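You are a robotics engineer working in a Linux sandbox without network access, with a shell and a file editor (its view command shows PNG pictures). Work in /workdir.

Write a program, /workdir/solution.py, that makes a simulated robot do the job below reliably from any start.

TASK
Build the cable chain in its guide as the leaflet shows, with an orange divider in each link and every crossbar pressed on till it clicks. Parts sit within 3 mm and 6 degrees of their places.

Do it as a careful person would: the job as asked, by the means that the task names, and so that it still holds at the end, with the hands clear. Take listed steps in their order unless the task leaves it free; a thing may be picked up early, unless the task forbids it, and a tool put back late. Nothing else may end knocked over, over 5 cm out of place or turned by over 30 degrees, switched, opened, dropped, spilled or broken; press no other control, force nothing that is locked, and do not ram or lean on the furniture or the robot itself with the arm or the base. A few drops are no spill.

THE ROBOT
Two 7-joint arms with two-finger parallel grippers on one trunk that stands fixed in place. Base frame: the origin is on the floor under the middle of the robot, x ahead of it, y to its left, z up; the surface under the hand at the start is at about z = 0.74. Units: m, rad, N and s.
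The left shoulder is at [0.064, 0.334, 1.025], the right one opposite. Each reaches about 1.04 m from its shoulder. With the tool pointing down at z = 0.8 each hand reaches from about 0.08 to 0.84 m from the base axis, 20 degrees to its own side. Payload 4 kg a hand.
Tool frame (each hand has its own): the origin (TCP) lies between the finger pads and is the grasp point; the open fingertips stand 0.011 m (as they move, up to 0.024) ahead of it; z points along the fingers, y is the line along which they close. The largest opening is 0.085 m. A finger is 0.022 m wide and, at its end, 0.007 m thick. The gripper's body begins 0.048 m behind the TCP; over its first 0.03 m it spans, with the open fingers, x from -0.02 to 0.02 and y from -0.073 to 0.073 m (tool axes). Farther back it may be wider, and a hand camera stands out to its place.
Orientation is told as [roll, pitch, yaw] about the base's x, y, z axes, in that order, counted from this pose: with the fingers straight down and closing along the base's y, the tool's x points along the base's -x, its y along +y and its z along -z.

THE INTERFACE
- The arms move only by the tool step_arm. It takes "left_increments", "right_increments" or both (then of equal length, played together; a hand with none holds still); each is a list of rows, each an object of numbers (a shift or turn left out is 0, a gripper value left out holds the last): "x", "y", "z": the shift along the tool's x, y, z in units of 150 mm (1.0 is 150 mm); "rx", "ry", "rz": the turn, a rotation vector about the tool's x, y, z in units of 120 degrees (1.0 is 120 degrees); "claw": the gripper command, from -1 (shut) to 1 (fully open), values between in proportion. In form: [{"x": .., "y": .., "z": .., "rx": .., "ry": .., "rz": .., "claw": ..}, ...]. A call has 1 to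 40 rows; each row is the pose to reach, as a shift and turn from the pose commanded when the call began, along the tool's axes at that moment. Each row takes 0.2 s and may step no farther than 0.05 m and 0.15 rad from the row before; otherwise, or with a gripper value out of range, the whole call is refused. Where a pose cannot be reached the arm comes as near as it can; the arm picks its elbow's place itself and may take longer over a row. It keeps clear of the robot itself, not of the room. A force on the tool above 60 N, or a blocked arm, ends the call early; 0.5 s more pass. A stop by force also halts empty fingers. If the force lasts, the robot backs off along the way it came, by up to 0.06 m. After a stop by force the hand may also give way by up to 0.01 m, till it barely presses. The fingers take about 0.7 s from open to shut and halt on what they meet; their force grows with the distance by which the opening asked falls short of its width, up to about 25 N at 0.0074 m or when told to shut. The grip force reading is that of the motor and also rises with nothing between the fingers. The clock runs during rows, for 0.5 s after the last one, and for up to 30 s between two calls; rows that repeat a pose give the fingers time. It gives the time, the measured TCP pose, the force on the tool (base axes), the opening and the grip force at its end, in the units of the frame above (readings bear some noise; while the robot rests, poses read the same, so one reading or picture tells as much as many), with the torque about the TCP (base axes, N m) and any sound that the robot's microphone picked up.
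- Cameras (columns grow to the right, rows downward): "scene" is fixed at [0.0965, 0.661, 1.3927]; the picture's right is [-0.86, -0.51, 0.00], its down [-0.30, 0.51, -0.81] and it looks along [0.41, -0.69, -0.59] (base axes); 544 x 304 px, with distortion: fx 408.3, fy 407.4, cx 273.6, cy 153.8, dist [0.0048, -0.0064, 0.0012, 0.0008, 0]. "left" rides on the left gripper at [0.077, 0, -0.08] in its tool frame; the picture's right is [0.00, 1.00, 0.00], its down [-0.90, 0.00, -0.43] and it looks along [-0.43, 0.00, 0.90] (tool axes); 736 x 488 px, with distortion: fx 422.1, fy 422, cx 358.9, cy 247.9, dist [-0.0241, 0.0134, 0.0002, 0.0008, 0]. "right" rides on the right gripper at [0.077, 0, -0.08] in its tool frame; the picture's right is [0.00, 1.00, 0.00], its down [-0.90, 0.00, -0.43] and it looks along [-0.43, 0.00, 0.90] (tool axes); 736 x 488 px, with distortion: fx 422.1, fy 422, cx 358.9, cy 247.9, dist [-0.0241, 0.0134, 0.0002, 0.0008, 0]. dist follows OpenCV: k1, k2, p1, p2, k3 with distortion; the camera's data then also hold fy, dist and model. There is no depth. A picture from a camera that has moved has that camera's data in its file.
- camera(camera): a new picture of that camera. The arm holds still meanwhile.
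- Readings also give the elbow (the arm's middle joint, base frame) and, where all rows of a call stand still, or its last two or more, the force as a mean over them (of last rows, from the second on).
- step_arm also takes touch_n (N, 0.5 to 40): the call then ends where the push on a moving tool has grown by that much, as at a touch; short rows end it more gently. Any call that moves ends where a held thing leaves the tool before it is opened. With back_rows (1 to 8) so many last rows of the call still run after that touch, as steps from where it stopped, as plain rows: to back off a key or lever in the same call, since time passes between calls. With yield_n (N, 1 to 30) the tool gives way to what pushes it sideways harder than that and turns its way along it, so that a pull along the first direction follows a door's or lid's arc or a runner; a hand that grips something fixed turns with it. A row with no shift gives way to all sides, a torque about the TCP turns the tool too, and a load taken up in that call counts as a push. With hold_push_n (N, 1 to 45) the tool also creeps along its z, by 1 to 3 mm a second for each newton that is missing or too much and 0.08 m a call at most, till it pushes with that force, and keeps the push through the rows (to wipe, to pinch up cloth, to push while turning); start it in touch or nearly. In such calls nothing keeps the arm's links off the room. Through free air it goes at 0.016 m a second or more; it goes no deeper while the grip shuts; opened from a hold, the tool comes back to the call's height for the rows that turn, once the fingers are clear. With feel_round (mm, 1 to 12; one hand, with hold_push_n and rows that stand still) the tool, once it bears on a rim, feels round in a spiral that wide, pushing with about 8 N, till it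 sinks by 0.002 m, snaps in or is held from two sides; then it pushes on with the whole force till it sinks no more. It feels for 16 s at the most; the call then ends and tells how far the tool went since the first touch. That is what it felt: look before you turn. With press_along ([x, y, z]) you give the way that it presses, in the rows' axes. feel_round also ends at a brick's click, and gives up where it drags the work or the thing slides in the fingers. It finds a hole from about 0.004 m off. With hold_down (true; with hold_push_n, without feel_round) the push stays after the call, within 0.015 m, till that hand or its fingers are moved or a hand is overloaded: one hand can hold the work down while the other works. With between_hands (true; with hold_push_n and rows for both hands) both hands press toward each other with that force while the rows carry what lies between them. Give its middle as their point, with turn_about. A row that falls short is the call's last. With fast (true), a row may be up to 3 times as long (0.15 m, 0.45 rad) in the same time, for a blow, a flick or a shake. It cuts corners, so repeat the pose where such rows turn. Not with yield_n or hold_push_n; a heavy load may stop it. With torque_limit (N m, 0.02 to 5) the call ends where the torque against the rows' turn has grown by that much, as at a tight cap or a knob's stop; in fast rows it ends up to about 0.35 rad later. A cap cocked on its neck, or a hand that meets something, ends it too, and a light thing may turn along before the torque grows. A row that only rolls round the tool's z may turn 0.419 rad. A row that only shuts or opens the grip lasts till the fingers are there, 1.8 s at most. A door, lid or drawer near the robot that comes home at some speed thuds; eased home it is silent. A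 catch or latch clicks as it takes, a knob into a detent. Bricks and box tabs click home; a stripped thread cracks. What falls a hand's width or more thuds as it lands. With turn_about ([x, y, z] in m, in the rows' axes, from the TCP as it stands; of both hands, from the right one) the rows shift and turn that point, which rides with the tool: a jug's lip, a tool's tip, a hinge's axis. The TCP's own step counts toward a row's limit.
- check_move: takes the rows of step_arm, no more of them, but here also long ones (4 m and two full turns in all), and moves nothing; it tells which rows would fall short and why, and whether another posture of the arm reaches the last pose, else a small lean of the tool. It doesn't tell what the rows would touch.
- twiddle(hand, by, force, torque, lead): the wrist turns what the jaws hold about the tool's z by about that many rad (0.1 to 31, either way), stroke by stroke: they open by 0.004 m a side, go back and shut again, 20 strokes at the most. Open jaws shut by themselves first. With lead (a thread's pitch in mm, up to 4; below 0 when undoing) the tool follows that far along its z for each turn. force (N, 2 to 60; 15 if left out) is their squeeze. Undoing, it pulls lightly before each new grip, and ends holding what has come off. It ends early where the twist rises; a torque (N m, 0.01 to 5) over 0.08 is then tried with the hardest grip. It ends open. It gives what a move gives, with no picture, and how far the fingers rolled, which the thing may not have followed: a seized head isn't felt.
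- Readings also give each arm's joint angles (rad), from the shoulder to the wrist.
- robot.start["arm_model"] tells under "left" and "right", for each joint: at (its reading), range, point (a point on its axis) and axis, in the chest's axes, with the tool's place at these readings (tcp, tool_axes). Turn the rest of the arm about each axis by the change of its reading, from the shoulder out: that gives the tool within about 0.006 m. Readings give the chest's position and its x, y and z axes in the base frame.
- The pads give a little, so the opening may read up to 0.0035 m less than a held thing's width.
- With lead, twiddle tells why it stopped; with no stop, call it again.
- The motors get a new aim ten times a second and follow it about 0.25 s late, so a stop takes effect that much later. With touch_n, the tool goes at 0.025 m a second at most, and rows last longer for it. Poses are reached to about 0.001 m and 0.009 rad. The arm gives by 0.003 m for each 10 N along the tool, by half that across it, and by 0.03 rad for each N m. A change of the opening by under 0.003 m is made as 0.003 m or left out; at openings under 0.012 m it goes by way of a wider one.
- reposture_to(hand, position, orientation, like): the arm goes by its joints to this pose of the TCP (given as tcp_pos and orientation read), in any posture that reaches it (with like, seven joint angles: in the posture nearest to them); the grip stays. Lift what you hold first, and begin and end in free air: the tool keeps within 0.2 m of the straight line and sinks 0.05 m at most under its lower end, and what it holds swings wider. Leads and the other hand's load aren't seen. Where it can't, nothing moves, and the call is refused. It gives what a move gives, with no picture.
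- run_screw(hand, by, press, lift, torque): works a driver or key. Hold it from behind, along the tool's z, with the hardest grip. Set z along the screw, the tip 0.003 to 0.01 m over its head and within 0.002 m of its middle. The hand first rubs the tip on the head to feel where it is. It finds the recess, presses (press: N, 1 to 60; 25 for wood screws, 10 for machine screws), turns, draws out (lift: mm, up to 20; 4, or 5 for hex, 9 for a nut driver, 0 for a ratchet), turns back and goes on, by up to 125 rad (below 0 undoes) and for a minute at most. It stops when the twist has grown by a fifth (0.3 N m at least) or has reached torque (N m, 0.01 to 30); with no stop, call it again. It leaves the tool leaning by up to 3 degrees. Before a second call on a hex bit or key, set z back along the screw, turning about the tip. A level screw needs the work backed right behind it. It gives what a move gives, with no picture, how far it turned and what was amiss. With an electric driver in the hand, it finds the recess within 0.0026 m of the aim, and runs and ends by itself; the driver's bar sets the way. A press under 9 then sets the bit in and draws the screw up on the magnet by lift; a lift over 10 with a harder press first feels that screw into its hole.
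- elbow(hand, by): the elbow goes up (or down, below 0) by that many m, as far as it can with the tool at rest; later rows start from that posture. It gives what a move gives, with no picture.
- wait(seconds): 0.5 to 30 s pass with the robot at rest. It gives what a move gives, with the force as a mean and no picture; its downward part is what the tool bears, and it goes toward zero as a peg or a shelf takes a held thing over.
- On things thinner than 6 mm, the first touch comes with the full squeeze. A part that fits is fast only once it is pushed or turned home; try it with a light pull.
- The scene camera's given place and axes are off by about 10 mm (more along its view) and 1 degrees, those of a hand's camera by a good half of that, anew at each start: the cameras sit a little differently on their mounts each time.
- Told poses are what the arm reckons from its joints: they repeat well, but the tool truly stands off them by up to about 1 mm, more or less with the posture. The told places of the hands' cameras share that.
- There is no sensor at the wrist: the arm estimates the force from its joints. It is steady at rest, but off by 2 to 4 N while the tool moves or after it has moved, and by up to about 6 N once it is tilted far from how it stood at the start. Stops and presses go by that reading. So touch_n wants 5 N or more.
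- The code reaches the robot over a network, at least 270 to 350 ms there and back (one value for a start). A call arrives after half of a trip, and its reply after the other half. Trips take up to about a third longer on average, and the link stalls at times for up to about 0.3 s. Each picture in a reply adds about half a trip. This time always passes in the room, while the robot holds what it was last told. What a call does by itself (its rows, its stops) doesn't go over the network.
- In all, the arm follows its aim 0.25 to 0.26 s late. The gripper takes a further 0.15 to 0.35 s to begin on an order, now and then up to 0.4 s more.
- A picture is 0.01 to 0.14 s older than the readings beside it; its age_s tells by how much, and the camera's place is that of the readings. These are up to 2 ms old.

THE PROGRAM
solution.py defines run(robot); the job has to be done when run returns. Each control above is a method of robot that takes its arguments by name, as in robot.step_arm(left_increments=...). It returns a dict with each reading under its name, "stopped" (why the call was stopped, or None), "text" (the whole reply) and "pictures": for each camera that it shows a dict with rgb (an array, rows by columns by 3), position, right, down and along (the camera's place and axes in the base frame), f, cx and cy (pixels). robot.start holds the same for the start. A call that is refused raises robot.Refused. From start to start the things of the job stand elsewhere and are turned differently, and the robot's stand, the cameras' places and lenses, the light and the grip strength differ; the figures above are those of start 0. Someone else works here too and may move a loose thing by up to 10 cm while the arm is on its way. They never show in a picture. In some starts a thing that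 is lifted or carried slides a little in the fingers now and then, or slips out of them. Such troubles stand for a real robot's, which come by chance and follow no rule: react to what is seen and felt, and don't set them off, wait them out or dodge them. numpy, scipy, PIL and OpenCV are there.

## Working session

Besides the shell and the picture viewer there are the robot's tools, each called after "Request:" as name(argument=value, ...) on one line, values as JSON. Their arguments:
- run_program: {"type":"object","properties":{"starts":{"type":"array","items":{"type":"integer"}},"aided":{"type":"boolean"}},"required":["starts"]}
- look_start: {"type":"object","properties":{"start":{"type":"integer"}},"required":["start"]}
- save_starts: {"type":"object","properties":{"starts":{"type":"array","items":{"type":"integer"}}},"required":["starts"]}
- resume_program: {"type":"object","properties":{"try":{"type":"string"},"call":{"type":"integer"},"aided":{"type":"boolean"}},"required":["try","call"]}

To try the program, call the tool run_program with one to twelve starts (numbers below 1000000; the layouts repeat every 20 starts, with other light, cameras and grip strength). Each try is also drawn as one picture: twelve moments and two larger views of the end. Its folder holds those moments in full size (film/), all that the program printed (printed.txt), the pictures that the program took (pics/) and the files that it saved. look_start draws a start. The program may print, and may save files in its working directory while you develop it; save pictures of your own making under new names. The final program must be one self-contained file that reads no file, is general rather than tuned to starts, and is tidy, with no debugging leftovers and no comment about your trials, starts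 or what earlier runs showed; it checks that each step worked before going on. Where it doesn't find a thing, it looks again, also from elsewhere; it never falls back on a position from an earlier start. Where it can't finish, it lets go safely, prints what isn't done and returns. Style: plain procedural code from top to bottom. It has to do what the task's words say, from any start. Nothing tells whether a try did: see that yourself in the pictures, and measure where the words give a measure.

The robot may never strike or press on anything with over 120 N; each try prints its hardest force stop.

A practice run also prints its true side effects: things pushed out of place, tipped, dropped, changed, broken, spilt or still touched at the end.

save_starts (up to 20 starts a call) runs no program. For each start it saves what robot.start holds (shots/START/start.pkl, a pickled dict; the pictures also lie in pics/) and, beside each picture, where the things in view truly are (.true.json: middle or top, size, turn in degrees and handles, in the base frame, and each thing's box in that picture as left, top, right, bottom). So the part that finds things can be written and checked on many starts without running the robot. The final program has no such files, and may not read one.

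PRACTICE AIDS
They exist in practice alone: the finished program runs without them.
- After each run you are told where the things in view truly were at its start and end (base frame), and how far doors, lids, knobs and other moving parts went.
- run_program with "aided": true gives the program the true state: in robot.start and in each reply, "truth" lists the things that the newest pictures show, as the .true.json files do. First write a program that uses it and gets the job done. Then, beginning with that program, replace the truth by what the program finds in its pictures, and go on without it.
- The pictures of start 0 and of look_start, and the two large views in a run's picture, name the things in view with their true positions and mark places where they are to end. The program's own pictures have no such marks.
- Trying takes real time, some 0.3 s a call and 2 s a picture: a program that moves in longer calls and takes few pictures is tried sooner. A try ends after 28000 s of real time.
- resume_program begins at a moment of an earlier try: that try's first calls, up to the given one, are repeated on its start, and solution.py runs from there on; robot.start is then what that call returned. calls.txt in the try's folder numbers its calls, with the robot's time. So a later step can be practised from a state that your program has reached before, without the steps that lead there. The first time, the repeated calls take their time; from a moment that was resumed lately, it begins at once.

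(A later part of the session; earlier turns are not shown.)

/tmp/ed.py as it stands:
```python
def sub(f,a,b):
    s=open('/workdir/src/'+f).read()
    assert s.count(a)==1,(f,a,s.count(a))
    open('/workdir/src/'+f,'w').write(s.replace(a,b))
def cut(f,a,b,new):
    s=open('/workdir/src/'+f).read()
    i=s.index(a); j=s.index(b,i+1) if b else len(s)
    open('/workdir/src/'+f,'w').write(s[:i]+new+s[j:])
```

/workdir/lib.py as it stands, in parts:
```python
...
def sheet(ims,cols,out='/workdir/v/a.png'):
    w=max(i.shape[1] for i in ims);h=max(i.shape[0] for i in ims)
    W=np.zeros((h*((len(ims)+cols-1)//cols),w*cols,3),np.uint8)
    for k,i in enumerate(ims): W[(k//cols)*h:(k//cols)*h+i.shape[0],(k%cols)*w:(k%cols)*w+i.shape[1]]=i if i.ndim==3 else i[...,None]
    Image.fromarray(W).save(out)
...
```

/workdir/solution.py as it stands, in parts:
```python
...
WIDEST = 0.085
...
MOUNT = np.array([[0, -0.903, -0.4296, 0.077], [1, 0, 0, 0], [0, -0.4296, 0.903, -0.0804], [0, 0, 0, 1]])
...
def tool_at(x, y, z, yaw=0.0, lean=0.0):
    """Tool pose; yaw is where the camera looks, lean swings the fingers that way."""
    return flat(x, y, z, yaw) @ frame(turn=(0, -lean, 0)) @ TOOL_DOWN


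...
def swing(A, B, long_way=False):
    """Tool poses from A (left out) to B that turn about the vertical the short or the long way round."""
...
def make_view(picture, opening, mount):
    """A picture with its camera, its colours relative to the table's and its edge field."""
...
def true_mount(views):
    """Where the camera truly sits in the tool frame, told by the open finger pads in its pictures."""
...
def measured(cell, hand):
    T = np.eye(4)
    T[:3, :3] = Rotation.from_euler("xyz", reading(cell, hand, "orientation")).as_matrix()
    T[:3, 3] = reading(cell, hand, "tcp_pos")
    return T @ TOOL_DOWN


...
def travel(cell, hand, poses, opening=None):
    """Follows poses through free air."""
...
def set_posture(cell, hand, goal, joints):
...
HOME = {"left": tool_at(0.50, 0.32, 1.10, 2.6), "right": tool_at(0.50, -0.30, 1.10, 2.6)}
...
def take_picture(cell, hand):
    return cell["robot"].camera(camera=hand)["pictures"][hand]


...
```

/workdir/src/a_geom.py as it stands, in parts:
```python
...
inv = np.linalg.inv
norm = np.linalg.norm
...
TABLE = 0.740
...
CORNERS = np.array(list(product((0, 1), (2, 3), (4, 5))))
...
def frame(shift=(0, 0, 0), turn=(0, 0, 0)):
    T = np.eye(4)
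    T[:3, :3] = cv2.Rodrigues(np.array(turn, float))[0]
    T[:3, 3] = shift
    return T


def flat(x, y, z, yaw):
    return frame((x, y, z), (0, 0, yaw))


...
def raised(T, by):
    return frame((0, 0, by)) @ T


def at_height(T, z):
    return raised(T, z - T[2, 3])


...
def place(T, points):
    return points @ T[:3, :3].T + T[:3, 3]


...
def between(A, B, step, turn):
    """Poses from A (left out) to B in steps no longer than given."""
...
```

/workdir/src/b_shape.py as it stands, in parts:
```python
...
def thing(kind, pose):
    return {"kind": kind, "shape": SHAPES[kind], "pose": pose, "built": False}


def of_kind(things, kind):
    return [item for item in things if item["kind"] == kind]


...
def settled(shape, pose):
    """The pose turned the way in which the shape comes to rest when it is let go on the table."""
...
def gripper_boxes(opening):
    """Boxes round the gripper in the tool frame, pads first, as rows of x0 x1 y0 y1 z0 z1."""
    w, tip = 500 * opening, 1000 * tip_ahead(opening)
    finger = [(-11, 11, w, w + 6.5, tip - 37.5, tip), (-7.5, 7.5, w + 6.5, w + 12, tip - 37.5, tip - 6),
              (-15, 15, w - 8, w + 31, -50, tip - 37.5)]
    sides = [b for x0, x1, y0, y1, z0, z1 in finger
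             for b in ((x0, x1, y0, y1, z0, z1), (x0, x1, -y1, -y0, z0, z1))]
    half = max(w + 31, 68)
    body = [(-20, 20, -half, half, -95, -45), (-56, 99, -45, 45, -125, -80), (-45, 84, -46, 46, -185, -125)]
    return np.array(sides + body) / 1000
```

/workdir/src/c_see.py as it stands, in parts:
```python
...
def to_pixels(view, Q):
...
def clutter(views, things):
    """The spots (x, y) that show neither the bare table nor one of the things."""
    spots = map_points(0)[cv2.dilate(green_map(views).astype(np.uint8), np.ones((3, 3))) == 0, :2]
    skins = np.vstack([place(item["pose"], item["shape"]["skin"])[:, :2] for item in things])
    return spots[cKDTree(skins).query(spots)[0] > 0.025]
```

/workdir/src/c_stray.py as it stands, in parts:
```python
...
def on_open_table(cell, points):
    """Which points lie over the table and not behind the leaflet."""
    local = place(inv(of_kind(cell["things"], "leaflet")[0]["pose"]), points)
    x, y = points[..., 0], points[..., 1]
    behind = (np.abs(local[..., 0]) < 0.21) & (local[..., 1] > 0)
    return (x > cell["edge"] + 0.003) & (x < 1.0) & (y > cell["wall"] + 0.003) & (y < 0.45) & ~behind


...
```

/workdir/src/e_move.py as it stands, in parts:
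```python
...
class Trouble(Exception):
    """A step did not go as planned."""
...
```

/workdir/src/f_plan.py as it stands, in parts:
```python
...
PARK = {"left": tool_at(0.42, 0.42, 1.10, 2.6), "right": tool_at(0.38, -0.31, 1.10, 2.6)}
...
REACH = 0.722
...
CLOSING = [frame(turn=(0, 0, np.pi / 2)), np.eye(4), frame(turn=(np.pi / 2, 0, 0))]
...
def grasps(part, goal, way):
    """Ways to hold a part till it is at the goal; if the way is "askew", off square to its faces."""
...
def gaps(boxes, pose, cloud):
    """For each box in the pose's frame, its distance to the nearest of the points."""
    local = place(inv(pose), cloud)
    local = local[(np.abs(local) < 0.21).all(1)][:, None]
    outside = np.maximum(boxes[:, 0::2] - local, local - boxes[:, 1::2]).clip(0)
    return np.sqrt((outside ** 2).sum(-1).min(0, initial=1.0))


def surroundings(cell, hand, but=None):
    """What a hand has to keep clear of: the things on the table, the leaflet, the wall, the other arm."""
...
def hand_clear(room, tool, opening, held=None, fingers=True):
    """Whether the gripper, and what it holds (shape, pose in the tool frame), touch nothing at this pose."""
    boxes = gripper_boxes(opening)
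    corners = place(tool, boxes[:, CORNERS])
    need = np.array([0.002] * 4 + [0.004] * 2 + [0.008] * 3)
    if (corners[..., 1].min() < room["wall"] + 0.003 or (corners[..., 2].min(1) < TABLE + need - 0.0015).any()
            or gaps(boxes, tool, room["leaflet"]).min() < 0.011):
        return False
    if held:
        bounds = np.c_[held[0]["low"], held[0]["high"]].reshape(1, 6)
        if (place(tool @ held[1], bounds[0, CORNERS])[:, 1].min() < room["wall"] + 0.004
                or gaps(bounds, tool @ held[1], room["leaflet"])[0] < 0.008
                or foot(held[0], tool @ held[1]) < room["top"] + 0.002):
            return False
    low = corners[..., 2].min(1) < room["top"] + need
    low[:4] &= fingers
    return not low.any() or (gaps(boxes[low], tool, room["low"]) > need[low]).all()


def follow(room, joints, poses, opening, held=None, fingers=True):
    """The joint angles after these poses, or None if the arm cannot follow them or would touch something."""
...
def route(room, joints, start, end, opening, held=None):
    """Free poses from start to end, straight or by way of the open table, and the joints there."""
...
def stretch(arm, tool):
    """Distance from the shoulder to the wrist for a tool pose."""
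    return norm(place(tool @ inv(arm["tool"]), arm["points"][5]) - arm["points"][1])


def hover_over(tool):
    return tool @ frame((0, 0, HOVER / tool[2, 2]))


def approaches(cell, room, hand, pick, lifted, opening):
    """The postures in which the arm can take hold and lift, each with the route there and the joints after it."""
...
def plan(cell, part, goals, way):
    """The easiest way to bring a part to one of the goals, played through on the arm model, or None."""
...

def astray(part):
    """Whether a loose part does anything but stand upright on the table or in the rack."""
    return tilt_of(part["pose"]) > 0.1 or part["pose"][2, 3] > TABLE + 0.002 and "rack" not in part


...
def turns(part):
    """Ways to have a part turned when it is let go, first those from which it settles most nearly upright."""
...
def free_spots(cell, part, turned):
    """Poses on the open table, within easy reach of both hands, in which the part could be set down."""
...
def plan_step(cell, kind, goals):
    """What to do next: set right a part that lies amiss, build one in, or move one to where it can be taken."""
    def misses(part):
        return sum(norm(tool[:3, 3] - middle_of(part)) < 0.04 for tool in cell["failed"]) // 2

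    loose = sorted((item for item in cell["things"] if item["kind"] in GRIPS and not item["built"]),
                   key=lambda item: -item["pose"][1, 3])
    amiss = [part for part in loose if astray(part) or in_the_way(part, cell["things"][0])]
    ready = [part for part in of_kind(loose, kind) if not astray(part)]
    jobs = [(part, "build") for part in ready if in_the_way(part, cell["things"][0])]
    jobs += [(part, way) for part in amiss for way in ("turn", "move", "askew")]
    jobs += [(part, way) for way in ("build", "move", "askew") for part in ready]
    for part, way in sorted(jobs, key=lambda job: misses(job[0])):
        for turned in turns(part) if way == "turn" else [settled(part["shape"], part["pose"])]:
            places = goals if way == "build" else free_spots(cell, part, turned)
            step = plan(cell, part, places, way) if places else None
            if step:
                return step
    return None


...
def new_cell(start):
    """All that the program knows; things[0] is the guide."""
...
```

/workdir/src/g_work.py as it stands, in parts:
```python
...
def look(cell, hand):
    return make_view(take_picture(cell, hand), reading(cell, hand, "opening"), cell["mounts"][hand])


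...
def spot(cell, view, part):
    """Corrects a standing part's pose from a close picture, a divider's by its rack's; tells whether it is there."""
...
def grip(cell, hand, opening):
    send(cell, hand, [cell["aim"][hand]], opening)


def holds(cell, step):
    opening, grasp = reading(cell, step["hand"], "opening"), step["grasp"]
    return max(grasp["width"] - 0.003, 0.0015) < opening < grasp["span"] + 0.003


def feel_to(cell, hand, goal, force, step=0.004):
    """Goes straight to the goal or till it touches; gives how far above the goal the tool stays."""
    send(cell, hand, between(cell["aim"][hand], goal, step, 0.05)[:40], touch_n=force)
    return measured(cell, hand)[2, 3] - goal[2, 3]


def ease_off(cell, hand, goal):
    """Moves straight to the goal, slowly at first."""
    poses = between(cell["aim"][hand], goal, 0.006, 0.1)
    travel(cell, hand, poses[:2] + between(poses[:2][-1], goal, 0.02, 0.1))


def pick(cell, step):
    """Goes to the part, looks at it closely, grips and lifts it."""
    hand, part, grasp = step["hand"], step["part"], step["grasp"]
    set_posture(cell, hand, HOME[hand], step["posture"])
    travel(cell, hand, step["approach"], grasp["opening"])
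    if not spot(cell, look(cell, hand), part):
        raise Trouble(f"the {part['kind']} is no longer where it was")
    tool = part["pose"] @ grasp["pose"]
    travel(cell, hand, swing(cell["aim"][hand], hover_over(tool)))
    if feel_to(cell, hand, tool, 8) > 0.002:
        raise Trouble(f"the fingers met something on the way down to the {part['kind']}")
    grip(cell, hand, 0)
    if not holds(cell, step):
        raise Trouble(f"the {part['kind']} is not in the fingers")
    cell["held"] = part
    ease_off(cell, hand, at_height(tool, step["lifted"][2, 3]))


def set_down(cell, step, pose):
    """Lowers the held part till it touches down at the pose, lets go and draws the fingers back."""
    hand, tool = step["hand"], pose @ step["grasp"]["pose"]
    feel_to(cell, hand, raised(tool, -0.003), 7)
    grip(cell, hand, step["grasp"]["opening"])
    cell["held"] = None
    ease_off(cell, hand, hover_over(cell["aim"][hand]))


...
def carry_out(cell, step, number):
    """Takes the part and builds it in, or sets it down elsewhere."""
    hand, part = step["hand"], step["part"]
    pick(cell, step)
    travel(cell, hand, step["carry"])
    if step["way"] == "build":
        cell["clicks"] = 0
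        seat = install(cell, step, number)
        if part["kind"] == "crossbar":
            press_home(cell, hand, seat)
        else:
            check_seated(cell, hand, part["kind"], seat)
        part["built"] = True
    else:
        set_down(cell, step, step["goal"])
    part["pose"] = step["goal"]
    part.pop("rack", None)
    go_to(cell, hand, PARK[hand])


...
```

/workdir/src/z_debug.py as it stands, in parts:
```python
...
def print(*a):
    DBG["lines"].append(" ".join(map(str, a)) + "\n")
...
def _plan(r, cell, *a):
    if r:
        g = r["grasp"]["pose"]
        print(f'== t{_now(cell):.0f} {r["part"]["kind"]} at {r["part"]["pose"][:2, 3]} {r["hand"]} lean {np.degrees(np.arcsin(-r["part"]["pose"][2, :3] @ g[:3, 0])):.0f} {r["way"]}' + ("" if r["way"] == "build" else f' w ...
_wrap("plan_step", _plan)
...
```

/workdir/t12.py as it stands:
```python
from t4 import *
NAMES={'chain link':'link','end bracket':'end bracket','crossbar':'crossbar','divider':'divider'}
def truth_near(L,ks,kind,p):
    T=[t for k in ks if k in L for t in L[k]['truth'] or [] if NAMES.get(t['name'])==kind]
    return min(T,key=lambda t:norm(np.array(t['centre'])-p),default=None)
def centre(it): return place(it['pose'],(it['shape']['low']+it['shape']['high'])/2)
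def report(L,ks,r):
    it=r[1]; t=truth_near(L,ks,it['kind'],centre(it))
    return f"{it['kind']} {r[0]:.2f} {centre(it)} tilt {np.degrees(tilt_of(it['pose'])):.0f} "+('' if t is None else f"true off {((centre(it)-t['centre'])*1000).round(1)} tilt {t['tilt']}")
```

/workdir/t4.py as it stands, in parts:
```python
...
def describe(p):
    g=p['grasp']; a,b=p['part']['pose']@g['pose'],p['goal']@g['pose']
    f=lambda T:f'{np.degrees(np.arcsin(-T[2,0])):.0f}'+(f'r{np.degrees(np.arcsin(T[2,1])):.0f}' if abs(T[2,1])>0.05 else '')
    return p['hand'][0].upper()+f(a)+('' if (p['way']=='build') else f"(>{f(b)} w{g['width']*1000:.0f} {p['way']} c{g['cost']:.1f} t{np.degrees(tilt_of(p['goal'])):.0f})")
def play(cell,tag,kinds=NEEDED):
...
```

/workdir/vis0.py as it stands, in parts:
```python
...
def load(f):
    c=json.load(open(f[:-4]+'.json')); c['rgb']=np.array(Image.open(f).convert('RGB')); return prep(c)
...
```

View /workdir/v/a.png

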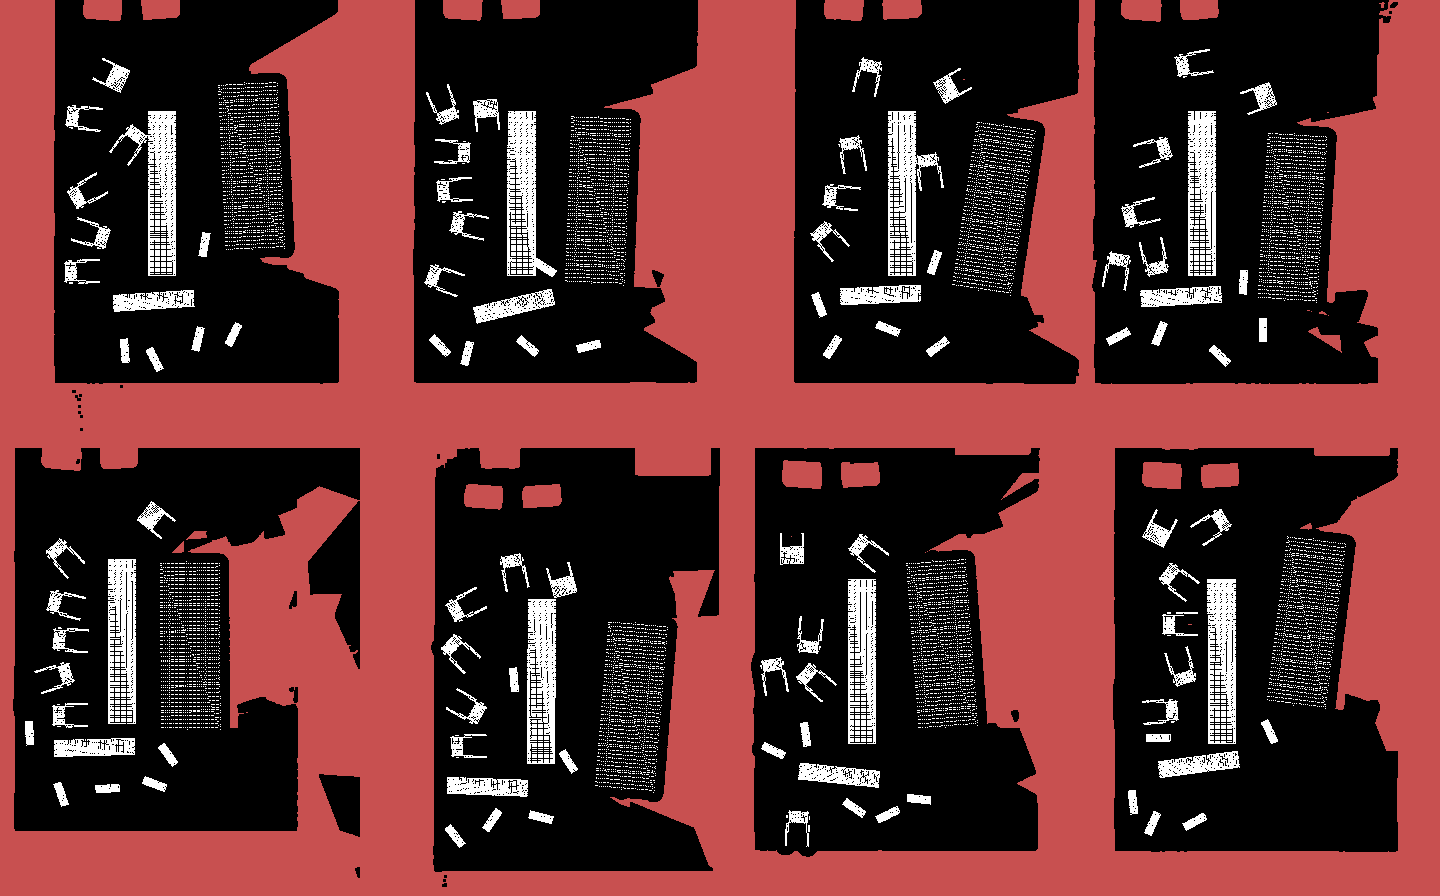

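```bash
cd /workdir; sed -i 's/return spots\[cKDTree(skins).query(spots)\[0\] > 0.025\]/return spots[cKDTree(skins).query(spots)[0] > 0.03]/' src/c_see.py; cat > t15.py <<'E'
from t12 import *
W=pickle.load(open('worlds.pkl','rb')); print(list(W))
def wcell(s):
    cell=new_cell(pickle.load(open(f'shots/{s%20}/start.pkl','rb')))
    cell['things']=[thing(k,P) for k,P in W[s][0]]; cell['edge'],cell['wall']=W[s][1]
    rack=cell['things'][2]['pose']; cell['things']+=[dict(thing('divider',rack@frame((0,0.042*k,0.008))),rack=cell['things'][2]) for k in range(-2,3)]
    return cell
if __name__=='__main__':
  cell=wcell(1)
  lf=of_kind(cell['things'],'leaflet')[0]; print(place(lf['pose'],lf['shape']['hull']),cell['wall'])
  part=max(of_kind(cell['things'],'crossbar'),key=lambda t:t['pose'][0,3]); print(place(part['pose'],part['shape']['hull']))
  room=surroundings(cell,'right',but=part); R=[]
  for g in grasps(part,part['pose'],'askew')+grasps(part,part['pose'],'move'):
    T=part['pose']@g['pose']; b=gripper_boxes(g['opening']); c=place(T,b[:,CORNERS])
    gl=gaps(b,T,room['leaflet']); gw=c[...,1].min(1)-room['wall']; gt=(c[4:,:,2].min())-TABLE
    if stretch(room['arm'],T)<REACH: R.append((min(gl.min(),gw.min()),gl.min(),gl.argmin(),gw.min(),gw.argmin(),gt,g['width'],g['span'],T[:3,2],T[:3,0],stretch(room['arm'],T)))
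  for r in sorted(R,key=lambda r:-r[0])[:12]: print(*[np.round(x,3) for x in r])
E
python t15.py; ls runs/*_start1/pics | head -20
```

```text
[1, 17, 20, 22, 23, 25, 27, 30, 34, 35, 36, 39]
[[ 0.832 -0.028  0.74 ]
 [ 0.786 -0.445  0.74 ]
 [ 0.832 -0.028  0.74 ]
 [ 0.787 -0.445  0.74 ]
 [ 0.98  -0.044  1.005]
 [ 0.934 -0.461  1.005]
 [ 0.979 -0.043  1.005]
 [ 0.933 -0.461  1.005]] -0.5850000000000014
[[ 0.917 -0.541  0.75 ]
 [ 0.917 -0.541  0.754]
 [ 0.87  -0.507  0.75 ]
 [ 0.87  -0.507  0.754]
 [ 0.928 -0.527  0.75 ]
 [ 0.928 -0.527  0.754]
 [ 0.881 -0.493  0.75 ]
 [ 0.881 -0.493  0.754]
 [ 0.878 -0.512  0.74 ]
 [ 0.888 -0.499  0.74 ]
 [ 0.911 -0.535  0.74 ]
 [ 0.92  -0.522  0.74 ]]
0.002 0.002 7 0.007 6 -0.024 0.018 0.033 [ 0.837 -0.242 -0.49 ] [-0.522 -0.086 -0.849] 0.595
0.0 0.0 6 0.047 0 0.013 0.018 0.033 [ 0.49  -0.721 -0.49 ] [ 0.08  -0.523  0.849] 0.683
0.0 0.0 6 0.044 0 0.012 0.018 0.026 [ 0.642 -0.59  -0.49 ] [ 0.197 -0.491  0.849] 0.633
0.0 0.0 6 0.048 0 0.012 0.018 0.026 [ 0.492 -0.72  -0.49 ] [ 0.457 -0.266  0.849] 0.686
0.0 0.0 7 0.04 6 0.017 0.018 0.018 [ 0.701 -0.508 -0.5  ] [ 0.405 -0.294  0.866] 0.615
0.0 0.0 6 0.031 7 0.012 0.018 0.02 [ 0.759 -0.428 -0.49 ] [ 0.304 -0.433  0.849] 0.596
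0.0 0.0 6 0.048 2 0.012 0.018 0.02 [ 0.643 -0.589 -0.49 ] [ 0.506 -0.154  0.849] 0.635
0.0 0.0 6 0.014 6 0.012 0.018 0.026 [ 0.837 -0.244 -0.49 ] [ 0.394 -0.352  0.849] 0.579
0.0 0.0 6 0.035 6 0.012 0.018 0.026 [ 0.76  -0.427 -0.49 ] [ 0.528 -0.035  0.849] 0.597
0.0 0.0 6 0.018 6 0.013 0.018 0.033 [ 0.837 -0.242 -0.49 ] [0.522 0.086 0.849] 0.579
0.0 0.0 6 0.046 0 0.019 0.018 0.033 [ 0.476 -0.646 -0.597] [ 0.143 -0.612  0.778] 0.682
0.0 0.0 6 0.034 7 0.019 0.018 0.026 [ 0.611 -0.521 -0.597] [ 0.279 -0.563  0.778] 0.638
runs/008_start1/pics:
000_left.json
000_left.png
000_right.json
000_right.png
000_scene.json
000_scene.png
008_left.json
008_left.png
010_left.json
010_left.png
013_left.json
013_left.png
017_left.json
017_left.png
020_left.json
020_left.png
022_left.json
022_left.png
026_right.json
```

```bash
cd /workdir; cat > e5.py <<'E'
def run(robot):
    import pickle
    cell=dict(new_cell(robot.start),robot=robot); out=[]
    for hand, y in (("right", -0.3), ("left", 0.22)):
        start = cell["aim"][hand]
        travel(cell, hand, swing(start, frame((0.5, y, 1.1) - start[:3, 3]) @ start))
        set_posture(cell, hand, HOME[hand], cell["postures"][hand][0])
    pics=[take_picture(cell,'left') for _ in range(3)]
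    mount=true_mount([make_view(p,WIDEST,MOUNT) for p in pics])
    travel(cell,'left',swing(cell['aim']['left'],tool_at(0.5,0.3,1.1,np.radians(270))))
    travel(cell,'left',swing(cell['aim']['left'],tool_at(0.5,0.08,1.03,np.radians(270),np.radians(100))))
    for yaw in (180,135,90,0):
        travel(cell,'right',swing(cell['aim']['right'],tool_at(0.5,-0.2,0.98,np.radians(yaw))),0.028)
        out.append((take_picture(cell,'left'),measured(cell,'right'),mount))
    pickle.dump(out,open('grip.pkl','wb'))
E
cat src/[a-y]*.py e5.py > solution.py
```

```text
(no output)
```

Request:
run_program(starts=[1])

```text
start 1: the program ran to its end; ended at 44 s after 18 calls; force stops 0; side effects: none; picture: runs/024_start1/film.png
truly, at the start (base frame, m): chain link middle [0.527, 0.176, 0.757], turned 133.0 degrees; divider middle [0.506, -0.388, 0.763], turned -88.0 degrees; chain link middle [0.784, 0.081, 0.757], turned -79.0 degrees; divider middle [0.548, -0.387, 0.763], turned -88.0 degrees; chain link middle [0.526, -0.151, 0.757], turned 50.0 degrees; divider middle [0.59, -0.385, 0.763], turned -88.0 degrees; chain link middle [0.527, -0.021, 0.757], turned -163.0 degrees; divider middle [0.632, -0.384, 0.763], turned -88.0 degrees; chain link middle [0.561, -0.271, 0.757], turned -18.0 degrees; divider middle [0.674, -0.382, 0.763], turned -88.0 degrees; end bracket middle [0.698, 0.247, 0.757], turned -160.0 degrees; crossbar middle [0.567, -0.462, 0.747], turned 86.0 degrees; crossbar middle [0.473, -0.529, 0.747], turned -165.0 degrees; crossbar middle [0.737, -0.406, 0.747], turned -157.0 degrees; crossbar middle [0.653, -0.275, 0.748], turned -18.0 degrees; crossbar middle [0.9, -0.516, 0.747], turned 54.0 degrees
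truly, at the end (base frame, m): chain link middle [0.527, 0.176, 0.757], turned 133.0 degrees; divider middle [0.506, -0.388, 0.763], turned -88.0 degrees; chain link middle [0.784, 0.081, 0.757], turned -79.0 degrees; divider middle [0.548, -0.387, 0.763], turned -88.0 degrees; chain link middle [0.526, -0.151, 0.757], turned 50.0 degrees; divider middle [0.59, -0.385, 0.763], turned -88.0 degrees; chain link middle [0.527, -0.021, 0.757], turned -163.0 degrees; divider middle [0.632, -0.384, 0.763], turned -88.0 degrees; chain link middle [0.561, -0.271, 0.757], turned -18.0 degrees; divider middle [0.674, -0.382, 0.763], turned -88.0 degrees; end bracket middle [0.698, 0.247, 0.757], turned -160.0 degrees; crossbar middle [0.567, -0.462, 0.747], turned 86.0 degrees; crossbar middle [0.737, -0.406, 0.747], turned -157.0 degrees; crossbar middle [0.653, -0.275, 0.748], turned -18.0 degrees; crossbar middle [0.9, -0.516, 0.747], turned 54.0 degrees; divider rest middle [0.59, -0.385, 0.748], turned -88.0 degrees
```

```bash
cd /workdir; cat > t16.py <<'E'
from lib import *
ims=[]
for p,T,m in pickle.load(open(glob.glob('runs/*_start1/grip.pkl')[-1],'rb')):
    v=make_view(p,WIDEST,m); im=cv2.resize(np.asarray(p['rgb'],np.uint8),None,fx=2,fy=2,interpolation=cv2.INTER_CUBIC)
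    im=(255*(im/255)**0.6).astype(np.uint8)
    for b in gripper_boxes(0.028)[2:]:
        c=b[CORNERS]; uv=2*to_pixels(v,place(inv(v['camera'])@T,c))+0.5
        for i in range(8):
            for j in range(i):
                if (c[i]!=c[j]).sum()==1: cv2.line(im,tuple(uv[i].astype(int)),tuple(uv[j].astype(int)),(255,255,0),1,cv2.LINE_AA)
    u,w=(2*to_pixels(v,place(inv(v['camera'])@T,np.array([0,0,-0.09])))).astype(int)
    ims.append(cv2.getRectSubPix(im,(640,640),(float(u),float(w))))
sheet(ims,2)
E
python t16.py
```

```text
(no output)
```

View /workdir/v/a.png

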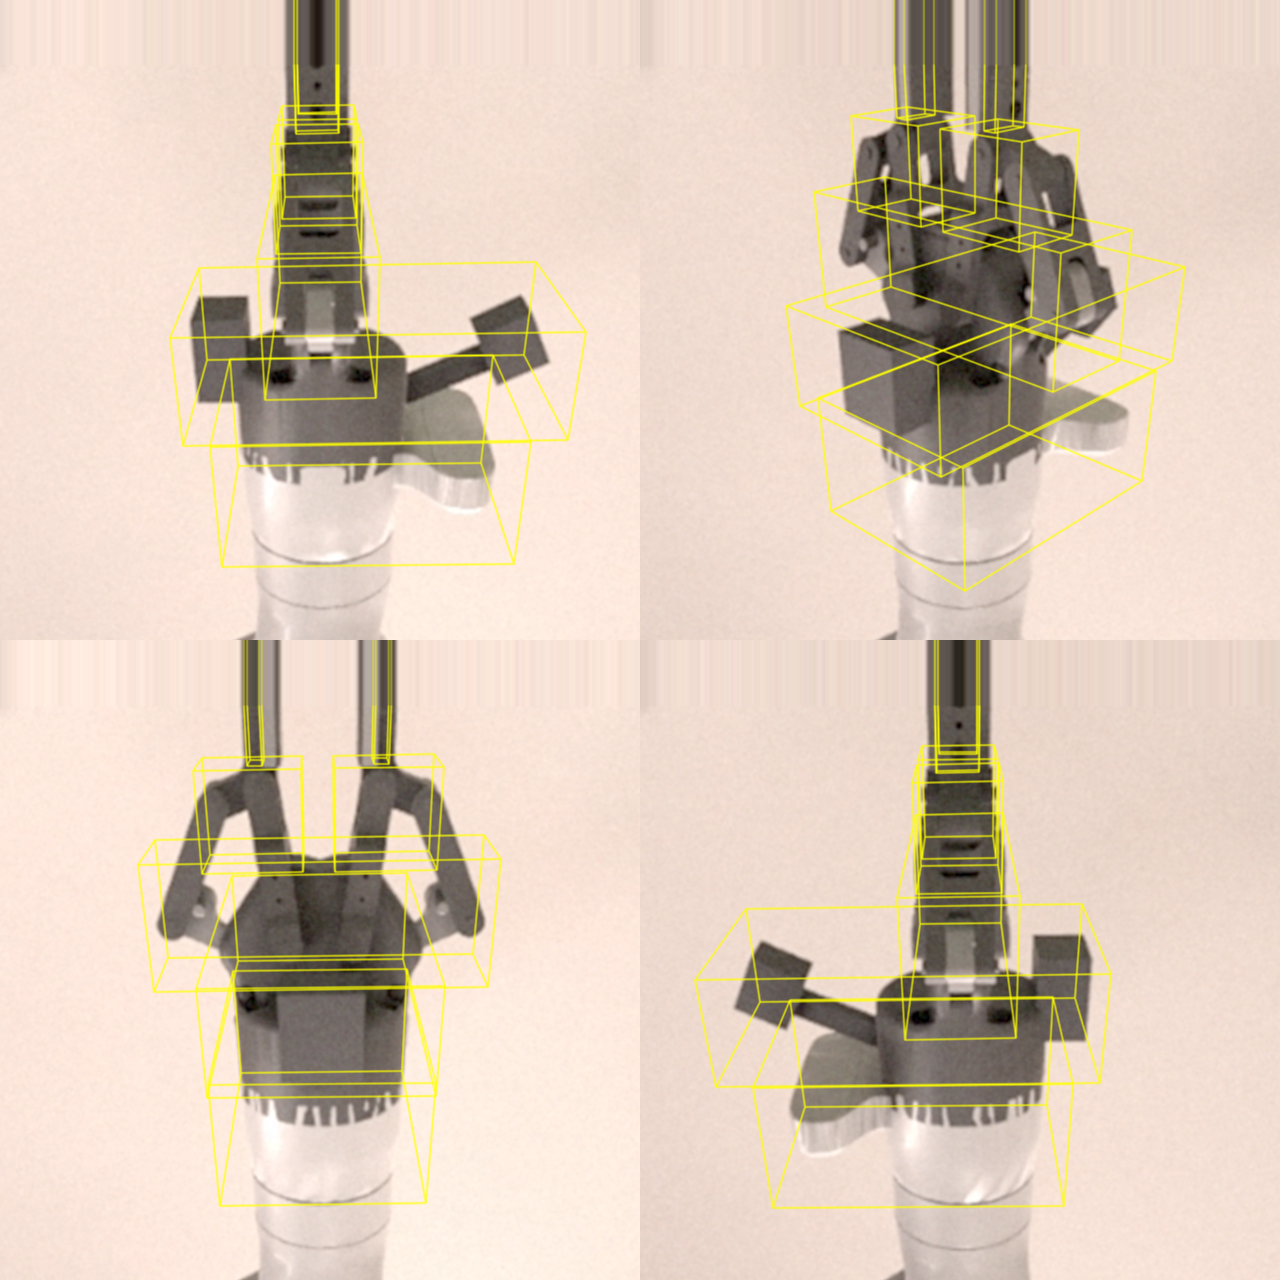

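```bash
cd /workdir; python - <<'E'
import sys; sys.path.insert(0,'/tmp')
from ed import *
sub('b_shape.py','''    body = [(-20, 20, -half, half, -95, -45), (-56, 99, -45, 45, -125, -80), (-45, 84, -46, 46, -185, -125)]
''','''    body = [(-14, 14, -half, half, -86, -45), (-20, 20, -42, 42, -95, -45), (-36, 36, -36, 36, -200, -88),
            (-56, 95, -18, 18, -122, -76), (36, 76, -44, 44, -162, -130)]
''')
sub('f_plan.py','[0.008] * 3','[0.008] * 5')
E
python t16.py
```

```text
(no output)
```

View /workdir/v/a.png

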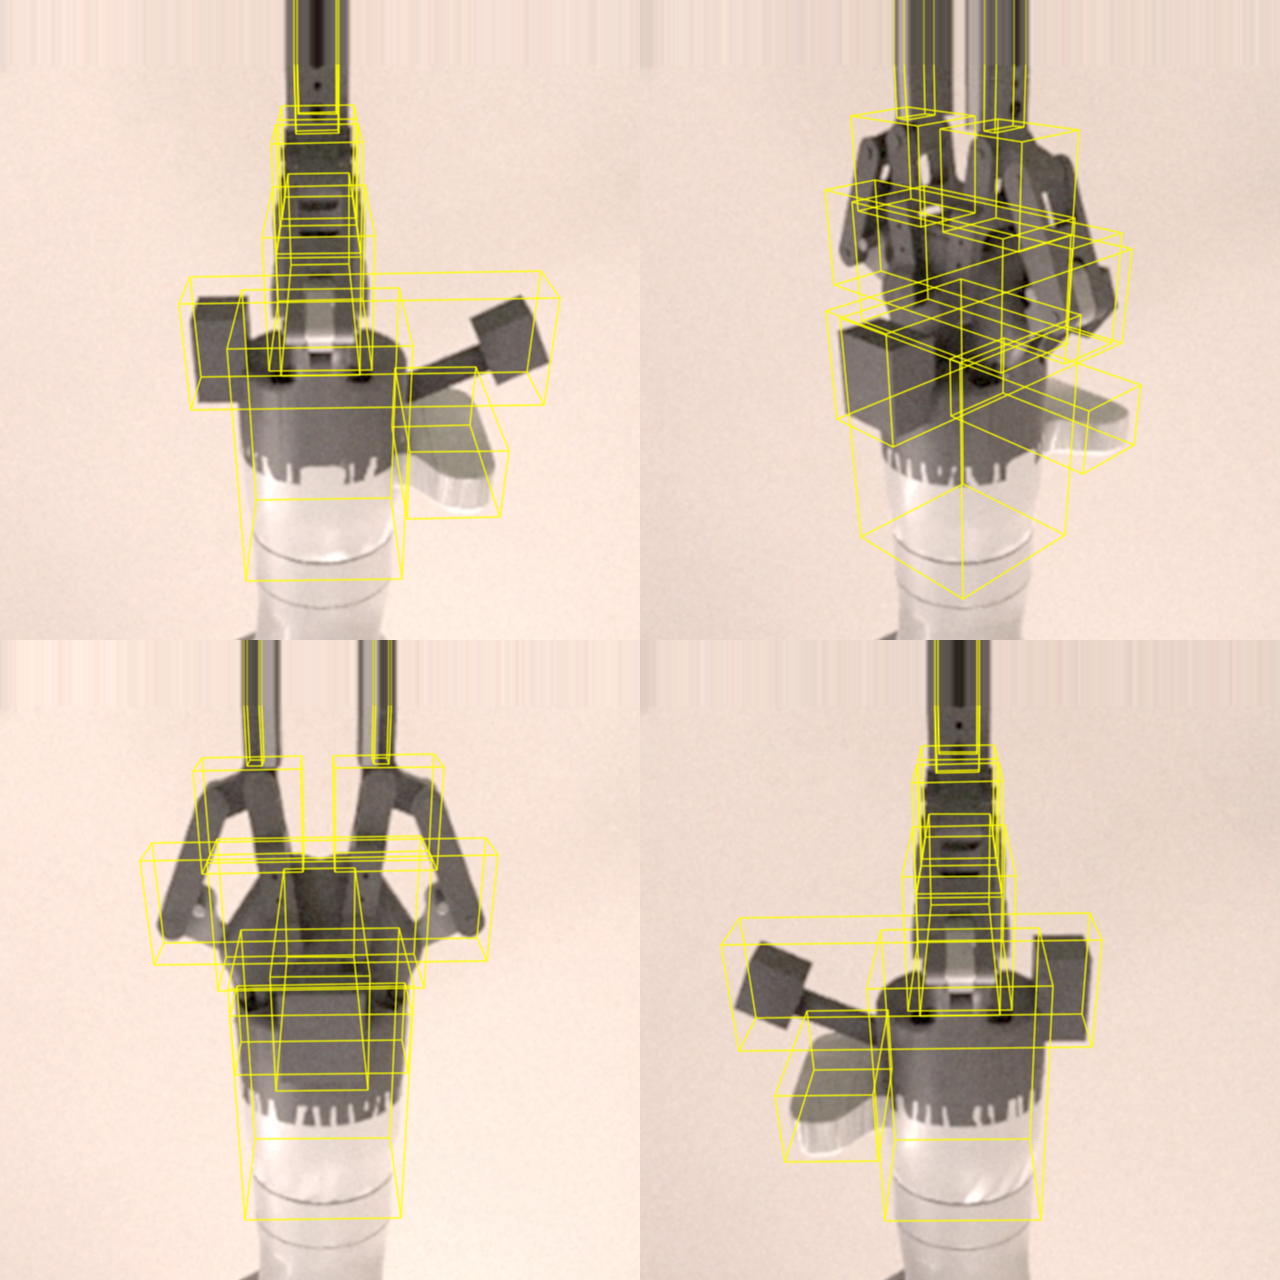

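```bash
cd /workdir; cat > t17.py <<'E'
from t15 import *
cell=wcell(1)
part=max(of_kind(cell['things'],'crossbar'),key=lambda t:t['pose'][0,3]); print(part['pose'][:3,:2].T)
room=surroundings(cell,'right',but=part); R=[]
near=room['leaflet'][room['leaflet'][:,1]<-0.38]
for (axis,pt,w),flip,ang,skew,roll in product([(0,(0,y,10),18) for y in (0,-20,20)]+[(1,(0,0,10),58)],(0,np.pi),np.radians(np.arange(-60,61,7.5)),np.arange(-4,5)*0.2,np.arange(-4,5)*0.15):
    if w==58 and abs(skew)>0.3: continue
    sq=CLOSING[axis]@tool_at(0,0,0,flip,ang); up=np.array([0,0,1.])
    T=part['pose']@frame(np.array(pt)/1000,skew*up)@frame(turn=roll*np.cross(sq[:3,1],up))@sq@frame((0,0,-0.018))
    s=stretch(room['arm'],T)
    if s>REACH: continue
    b=gripper_boxes(w/1000+0.012+0.02*abs(skew)); gl=gw=1
    for d in (0,0.02,0.04,0.06):
        U=T@frame((0,0,-d)); gl=min(gl,gaps(b,U,near).min()); gw=min(gw,place(U,b[:,CORNERS])[...,1].min()-room['wall'])
    wr=place(T,np.array([0,0,-0.31]))[1]-room['wall']
    if place(T,b[4:,CORNERS])[...,2].min()>TABLE+0.005 and wr>0.07: R.append((min(gl,gw)+0.3*min(gl+gw,0.03),gl,gw,wr,w,pt[1],flip,np.degrees(ang),skew,roll,T[:3,2],T[:3,0],s))
for r in sorted(R,key=lambda r:-r[0])[:25]: print(*[np.round(x,3) for x in r])
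E
python t17.py
```

```text
[1, 17, 20, 22, 23, 25, 27, 30, 34, 35, 36, 39]
[[ 0.587  0.809  0.   ]
 [-0.809  0.587 -0.   ]]
0.015 0.006 0.022 0.081 18 20 3.142 15.0 -0.4 0.45 [ 0.493 -0.004 -0.87 ] [-0.403  0.885 -0.233] 0.68
0.013 0.004 0.025 0.083 18 20 3.142 22.5 -0.2 0.45 [ 0.555 -0.01  -0.832] [-0.503  0.793 -0.345] 0.66
0.01 0.002 0.025 0.079 18 20 3.142 15.0 -0.2 0.3 [ 0.385  0.003 -0.923] [-0.597  0.763 -0.247] 0.715
0.009 0.004 0.014 0.071 18 0 3.142 22.5 -0.2 0.45 [ 0.555 -0.01  -0.832] [-0.503  0.793 -0.345] 0.679
0.009 0.0 0.046 0.298 18 0 0 -60.0 -0.4 -0.15 [ 0.512 -0.703 -0.494] [ 0.148 -0.495  0.856] 0.68
0.009 0.0 0.047 0.311 18 0 0 -60.0 -0.4 0.0 [ 0.448 -0.741 -0.5  ] [ 0.258 -0.428  0.866] 0.701
0.009 0.0 0.044 0.261 18 0 0 -60.0 -0.2 -0.15 [ 0.641 -0.587 -0.494] [ 0.243 -0.456  0.856] 0.636
0.009 0.0 0.045 0.277 18 0 0 -60.0 -0.2 0.0 [ 0.586 -0.638 -0.5  ] [ 0.338 -0.368  0.866] 0.654
0.009 0.0 0.046 0.294 18 0 0 -60.0 -0.2 0.15 [ 0.531 -0.688 -0.494] [ 0.434 -0.281  0.856] 0.673
0.009 0.0 0.036 0.215 18 0 0 -60.0 0.0 -0.15 [ 0.745 -0.448 -0.494] [ 0.329 -0.398  0.856] 0.604
0.009 0.0 0.041 0.235 18 0 0 -60.0 0.0 0.0 [ 0.701 -0.508 -0.5  ] [ 0.405 -0.294  0.866] 0.617
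0.009 0.0 0.045 0.255 18 0 0 -60.0 0.0 0.15 [ 0.657 -0.569 -0.494] [ 0.481 -0.189  0.856] 0.631
0.009 0.0 0.032 0.208 18 0 0 -60.0 0.2 0.15 [ 0.757 -0.427 -0.494] [ 0.509 -0.09   0.856] 0.601
0.009 0.0 0.046 0.275 18 0 0 -52.5 -0.4 -0.15 [ 0.488 -0.632 -0.602] [ 0.213 -0.582  0.784] 0.681
0.009 0.0 0.046 0.291 18 0 0 -52.5 -0.4 0.0 [ 0.41  -0.679 -0.609] [ 0.315 -0.521  0.793] 0.707
0.009 0.0 0.044 0.239 18 0 0 -52.5 -0.2 -0.15 [ 0.604 -0.523 -0.602] [ 0.325 -0.528  0.784] 0.643
0.009 0.0 0.044 0.26 18 0 0 -52.5 -0.2 0.0 [ 0.537 -0.584 -0.609] [ 0.412 -0.448  0.793] 0.665
0.009 0.0 0.045 0.28 18 0 0 -52.5 -0.2 0.15 [ 0.47  -0.646 -0.602] [ 0.499 -0.368  0.784] 0.687
0.009 0.0 0.032 0.197 18 0 0 -52.5 0.0 -0.15 [ 0.696 -0.392 -0.602] [ 0.423 -0.453  0.784] 0.616
0.009 0.0 0.037 0.221 18 0 0 -52.5 0.0 0.0 [ 0.642 -0.466 -0.609] [ 0.493 -0.357  0.793] 0.631
0.009 0.0 0.044 0.245 18 0 0 -52.5 0.0 0.15 [ 0.589 -0.539 -0.602] [ 0.562 -0.261  0.784] 0.648
0.009 0.0 0.031 0.203 18 0 0 -52.5 0.2 0.15 [ 0.684 -0.412 -0.602] [ 0.603 -0.145  0.784] 0.619
0.009 0.0 0.048 0.263 18 0 0 -45.0 -0.6 -0.3 [ 0.435 -0.596 -0.676] [ 0.041 -0.736  0.676] 0.696
0.009 0.0 0.038 0.231 18 0 0 -45.0 -0.4 -0.3 [ 0.544 -0.497 -0.676] [ 0.187 -0.713  0.676] 0.66
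0.009 0.0 0.045 0.249 18 0 0 -45.0 -0.4 -0.15 [ 0.456 -0.551 -0.699] [ 0.275 -0.66   0.699] 0.688
```

```bash
cd /workdir; python - <<'E'
import sys; sys.path.insert(0,'/tmp')
from ed import *
sub('f_plan.py','def astray(','''def plan_drag(cell, part):
    """A way to draw a low part that cannot be gripped toward the open table, under the shut fingertips, or None."""
    hand = "left" if part["pose"][1, 3] > 0 else "right"
    room, skin = surroundings(cell, hand, but=part), place(part["pose"], part["shape"]["skin"])
    top = skin[skin[:, 2] > skin[:, 2].max() - 0.001]
    shifts = [length * np.array([np.cos(a), np.sin(a), 0]) for length in (0.07, 0.15) for a in np.arange(16) * np.pi / 8]
    obstacles = cKDTree(np.vstack([room["low"], room["leaflet"]])[:, :2])
    shifts = [shift for shift in shifts if on_open_table(cell, skin + 1.2 * shift).all()
              and all(obstacles.query((skin + s * shift)[:, :2])[0].min() > 0.003 for s in np.linspace(0.1, 1, 10))]
    shifts.sort(key=lambda shift: norm((top.mean(0) + shift)[:2] - (0.5, 0)))
    if len(top) < 0.15 * len(skin) or not shifts:
        return None
    tips = gripper_boxes(0)[:2, CORNERS].reshape(-1, 3)
    for lean, toward, yaw, spin in product((0, 0.4, 0.6, 0.78), (0, 0.01), range(24), range(4)):
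        tool = tool_at(0, 0, 0, yaw * np.pi / 12, lean) @ flat(0, 0, 0, spin * np.pi / 2)
        ends, along = place(tool, tips), top @ tool[:3, 2]
        contact = top[along < along.max() - 2 * toward * np.sin(lean) + 1e-4].mean(0)
        tool = frame(contact - ends[ends[:, 2] < ends[:, 2].min() + 0.001].mean(0)) @ tool
        hover = hover_over(tool)
        if max(stretch(room["arm"], tool), stretch(room["arm"], hover)) > REACH:
            continue
        for (posture, approach, joints), shift in product(approaches(cell, room, hand, tool, tool, 0), shifts[:6]):
            end, leave = frame(shift) @ tool, frame(shift) @ hover
            joints = follow(room, joints, swing(tool, end) + swing(end, leave), 0)
            if joints is not None and route(room, joints, leave, PARK[hand], 0)[0]:
                return {"hand": hand, "part": part, "way": "drag", "goal": frame(shift) @ part["pose"],
                        "grasp": {"pose": inv(part["pose"]) @ tool, "opening": 0}, "posture": posture,
                        "approach": approach, "lifted": hover, "above": leave, "carry": swing(hover, leave)}
    return None


def astray(''')
sub('f_plan.py','''    jobs += [(part, way) for part in amiss for way in ("turn", "move", "askew")]
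    jobs += [(part, way) for way in ("build", "move", "askew") for part in ready]
    for part, way in sorted(jobs, key=lambda job: misses(job[0])):
        for turned in turns(part) if way == "turn" else [settled(part["shape"], part["pose"])]:
            places = goals if way == "build" else free_spots(cell, part, turned)
            step = plan(cell, part, places, way) if places else None
            if step:
                return step
''','''    jobs += [(part, way) for part in amiss for way in ("turn", "move", "askew", "drag")]
    jobs += [(part, way) for way in ("build", "move", "askew", "drag") for part in ready]
    for part, way in sorted(jobs, key=lambda job: misses(job[0])):
        for turned in turns(part) if way == "turn" else [settled(part["shape"], part["pose"])]:
            places = goals if way == "build" else free_spots(cell, part, turned)
            step = plan_drag(cell, part) if way == "drag" else places and plan(cell, part, places, way)
            if step:
                return step
''')
cut('g_work.py','def pick(','def set_down(','''def close_in(cell, step):
    """Goes to the part and looks at it closely; gives the tool pose in which to take hold."""
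    hand, part = step["hand"], step["part"]
    set_posture(cell, hand, HOME[hand], step["posture"])
    travel(cell, hand, step["approach"], step["grasp"]["opening"])
    if not spot(cell, look(cell, hand), part):
        raise Trouble(f"the {part['kind']} is no longer where it was")
    tool = part["pose"] @ step["grasp"]["pose"]
    travel(cell, hand, swing(cell["aim"][hand], hover_over(tool)))
    return tool


def pick(cell, step, tool):
    """Grips the part and lifts it."""
    hand, part = step["hand"], step["part"]
    if feel_to(cell, hand, tool, 8) > 0.002:
        raise Trouble(f"the fingers met something on the way down to the {part['kind']}")
    grip(cell, hand, 0)
    if not holds(cell, step):
        raise Trouble(f"the {part['kind']} is not in the fingers")
    cell["held"] = part
    ease_off(cell, hand, at_height(tool, step["lifted"][2, 3]))


def drag(cell, step, tool):
    """Sets the shut fingertips on the part and draws it along."""
    hand = step["hand"]
    if feel_to(cell, hand, raised(tool, 0.005), 8) > 0.002:
        raise Trouble(f"the fingers met something on the way down to the {step['part']['kind']}")
    feel_to(cell, hand, raised(tool, -0.004), 6, 0.001)
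    start = cell["aim"][hand]
    travel(cell, hand, between(start, step["goal"] @ inv(step["part"]["pose"]) @ start, 0.005, 1))
    ease_off(cell, hand, raised(cell["aim"][hand], 0.008))
    travel(cell, hand, swing(cell["aim"][hand], step["above"]))


''')
sub('g_work.py','''    pick(cell, step)
    travel(cell, hand, step["carry"])
    if step["way"] == "build":''','''    tool = close_in(cell, step)
    if step["way"] == "drag":
        drag(cell, step, tool)
    else:
        pick(cell, step, tool)
        travel(cell, hand, step["carry"])
    if step["way"] == "build":''')
sub('g_work.py','''    else:
        set_down(cell, step, step["goal"])
''','''    elif cell["held"]:
        set_down(cell, step, step["goal"])
''')
sub('z_debug.py','''f' w{r["grasp"]["width"]*1000:.0f}''','''f' w{r["grasp"].get("width",0)*1000:.0f}''')
E
sed -i "s/w{g\['width'\]\*1000:.0f}/w{g.get('width',0)*1000:.0f}/; s/c{g\['cost'\]:.1f}/c{g.get('cost',0):.1f}/" t4.py
cat > t17.py <<'E'
from t15 import *
cell=wcell(1)
part=max(of_kind(cell['things'],'crossbar'),key=lambda t:t['pose'][0,3])
t=time.time(); p=plan_drag(cell,part); print(time.time()-t)
if p: print(describe(p),p['goal'][:3,3],part['pose']@p['grasp']['pose'])
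E
python t17.py
```

```text
[1, 17, 20, 22, 23, 25, 27, 30, 34, 35, 36, 39]
0.17046117782592773
```

```bash
cd /workdir; cat >> t17.py <<'E'
skin = place(part["pose"], part["shape"]["skin"]); top = skin[skin[:, 2] > skin[:, 2].max() - 0.001]; print(len(top),len(skin))
print(on_open_table(cell,skin).all(), cell['edge'],cell['wall'])
room=surroundings(cell,'right',but=part)
tips = gripper_boxes(0)[:2, CORNERS].reshape(-1, 3)
for lean, toward, yaw, spin in product((0.4, 0.6, 0.78,0.9), (0, 0.01,0.02), (0,1,23), range(4)):
        tool = tool_at(0, 0, 0, yaw * np.pi / 12, lean) @ flat(0, 0, 0, spin * np.pi / 2)
        ends, along = place(tool, tips), top @ tool[:3, 2]
        contact = top[along < along.max() - 2 * toward * np.sin(lean) + 1e-4].mean(0)
        tool = frame(contact - ends[ends[:, 2] < ends[:, 2].min() + 0.001].mean(0)) @ tool
        b=gripper_boxes(0); gl=min(gaps(b,tool@frame((0,0,-d)),room['leaflet']).min() for d in (0,0.03,0.06)); gw=place(tool,b[:,CORNERS])[...,1].min()-room['wall']
        if gl>0.003 and gw>0: print(lean,toward,yaw,spin,contact,round(gl,3),round(gw,3),stretch(room['arm'],tool).round(3),len(approaches(cell, room, 'right', tool, tool, 0)))
E
python t17.py
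```

```text
[1, 17, 20, 22, 23, 25, 27, 30, 34, 35, 36, 39]
0.16395139694213867
213 724
True 0.4400000000000002 -0.5850000000000014
0.4 0.02 1 1 [ 0.877 -0.507  0.754] 0.006 0.006 0.725 0
0.6 0.02 0 1 [ 0.88  -0.506  0.754] 0.003 0.023 0.657 0
0.6 0.02 1 1 [ 0.877 -0.507  0.754] 0.021 0.0 0.674 0
0.78 0.01 0 1 [ 0.891 -0.511  0.754] 0.005 0.018 0.624 0
0.78 0.02 0 1 [ 0.88  -0.506  0.754] 0.014 0.023 0.613 0
0.9 0 0 1 [ 0.898 -0.516  0.754] 0.004 0.013 0.608 0
0.9 0.01 0 1 [ 0.891 -0.511  0.754] 0.01 0.018 0.6 0
0.9 0.02 0 1 [ 0.88  -0.506  0.754] 0.019 0.023 0.589 1
0.9 0.02 23 3 [ 0.882 -0.506  0.754] 0.004 0.004 0.584 0
```

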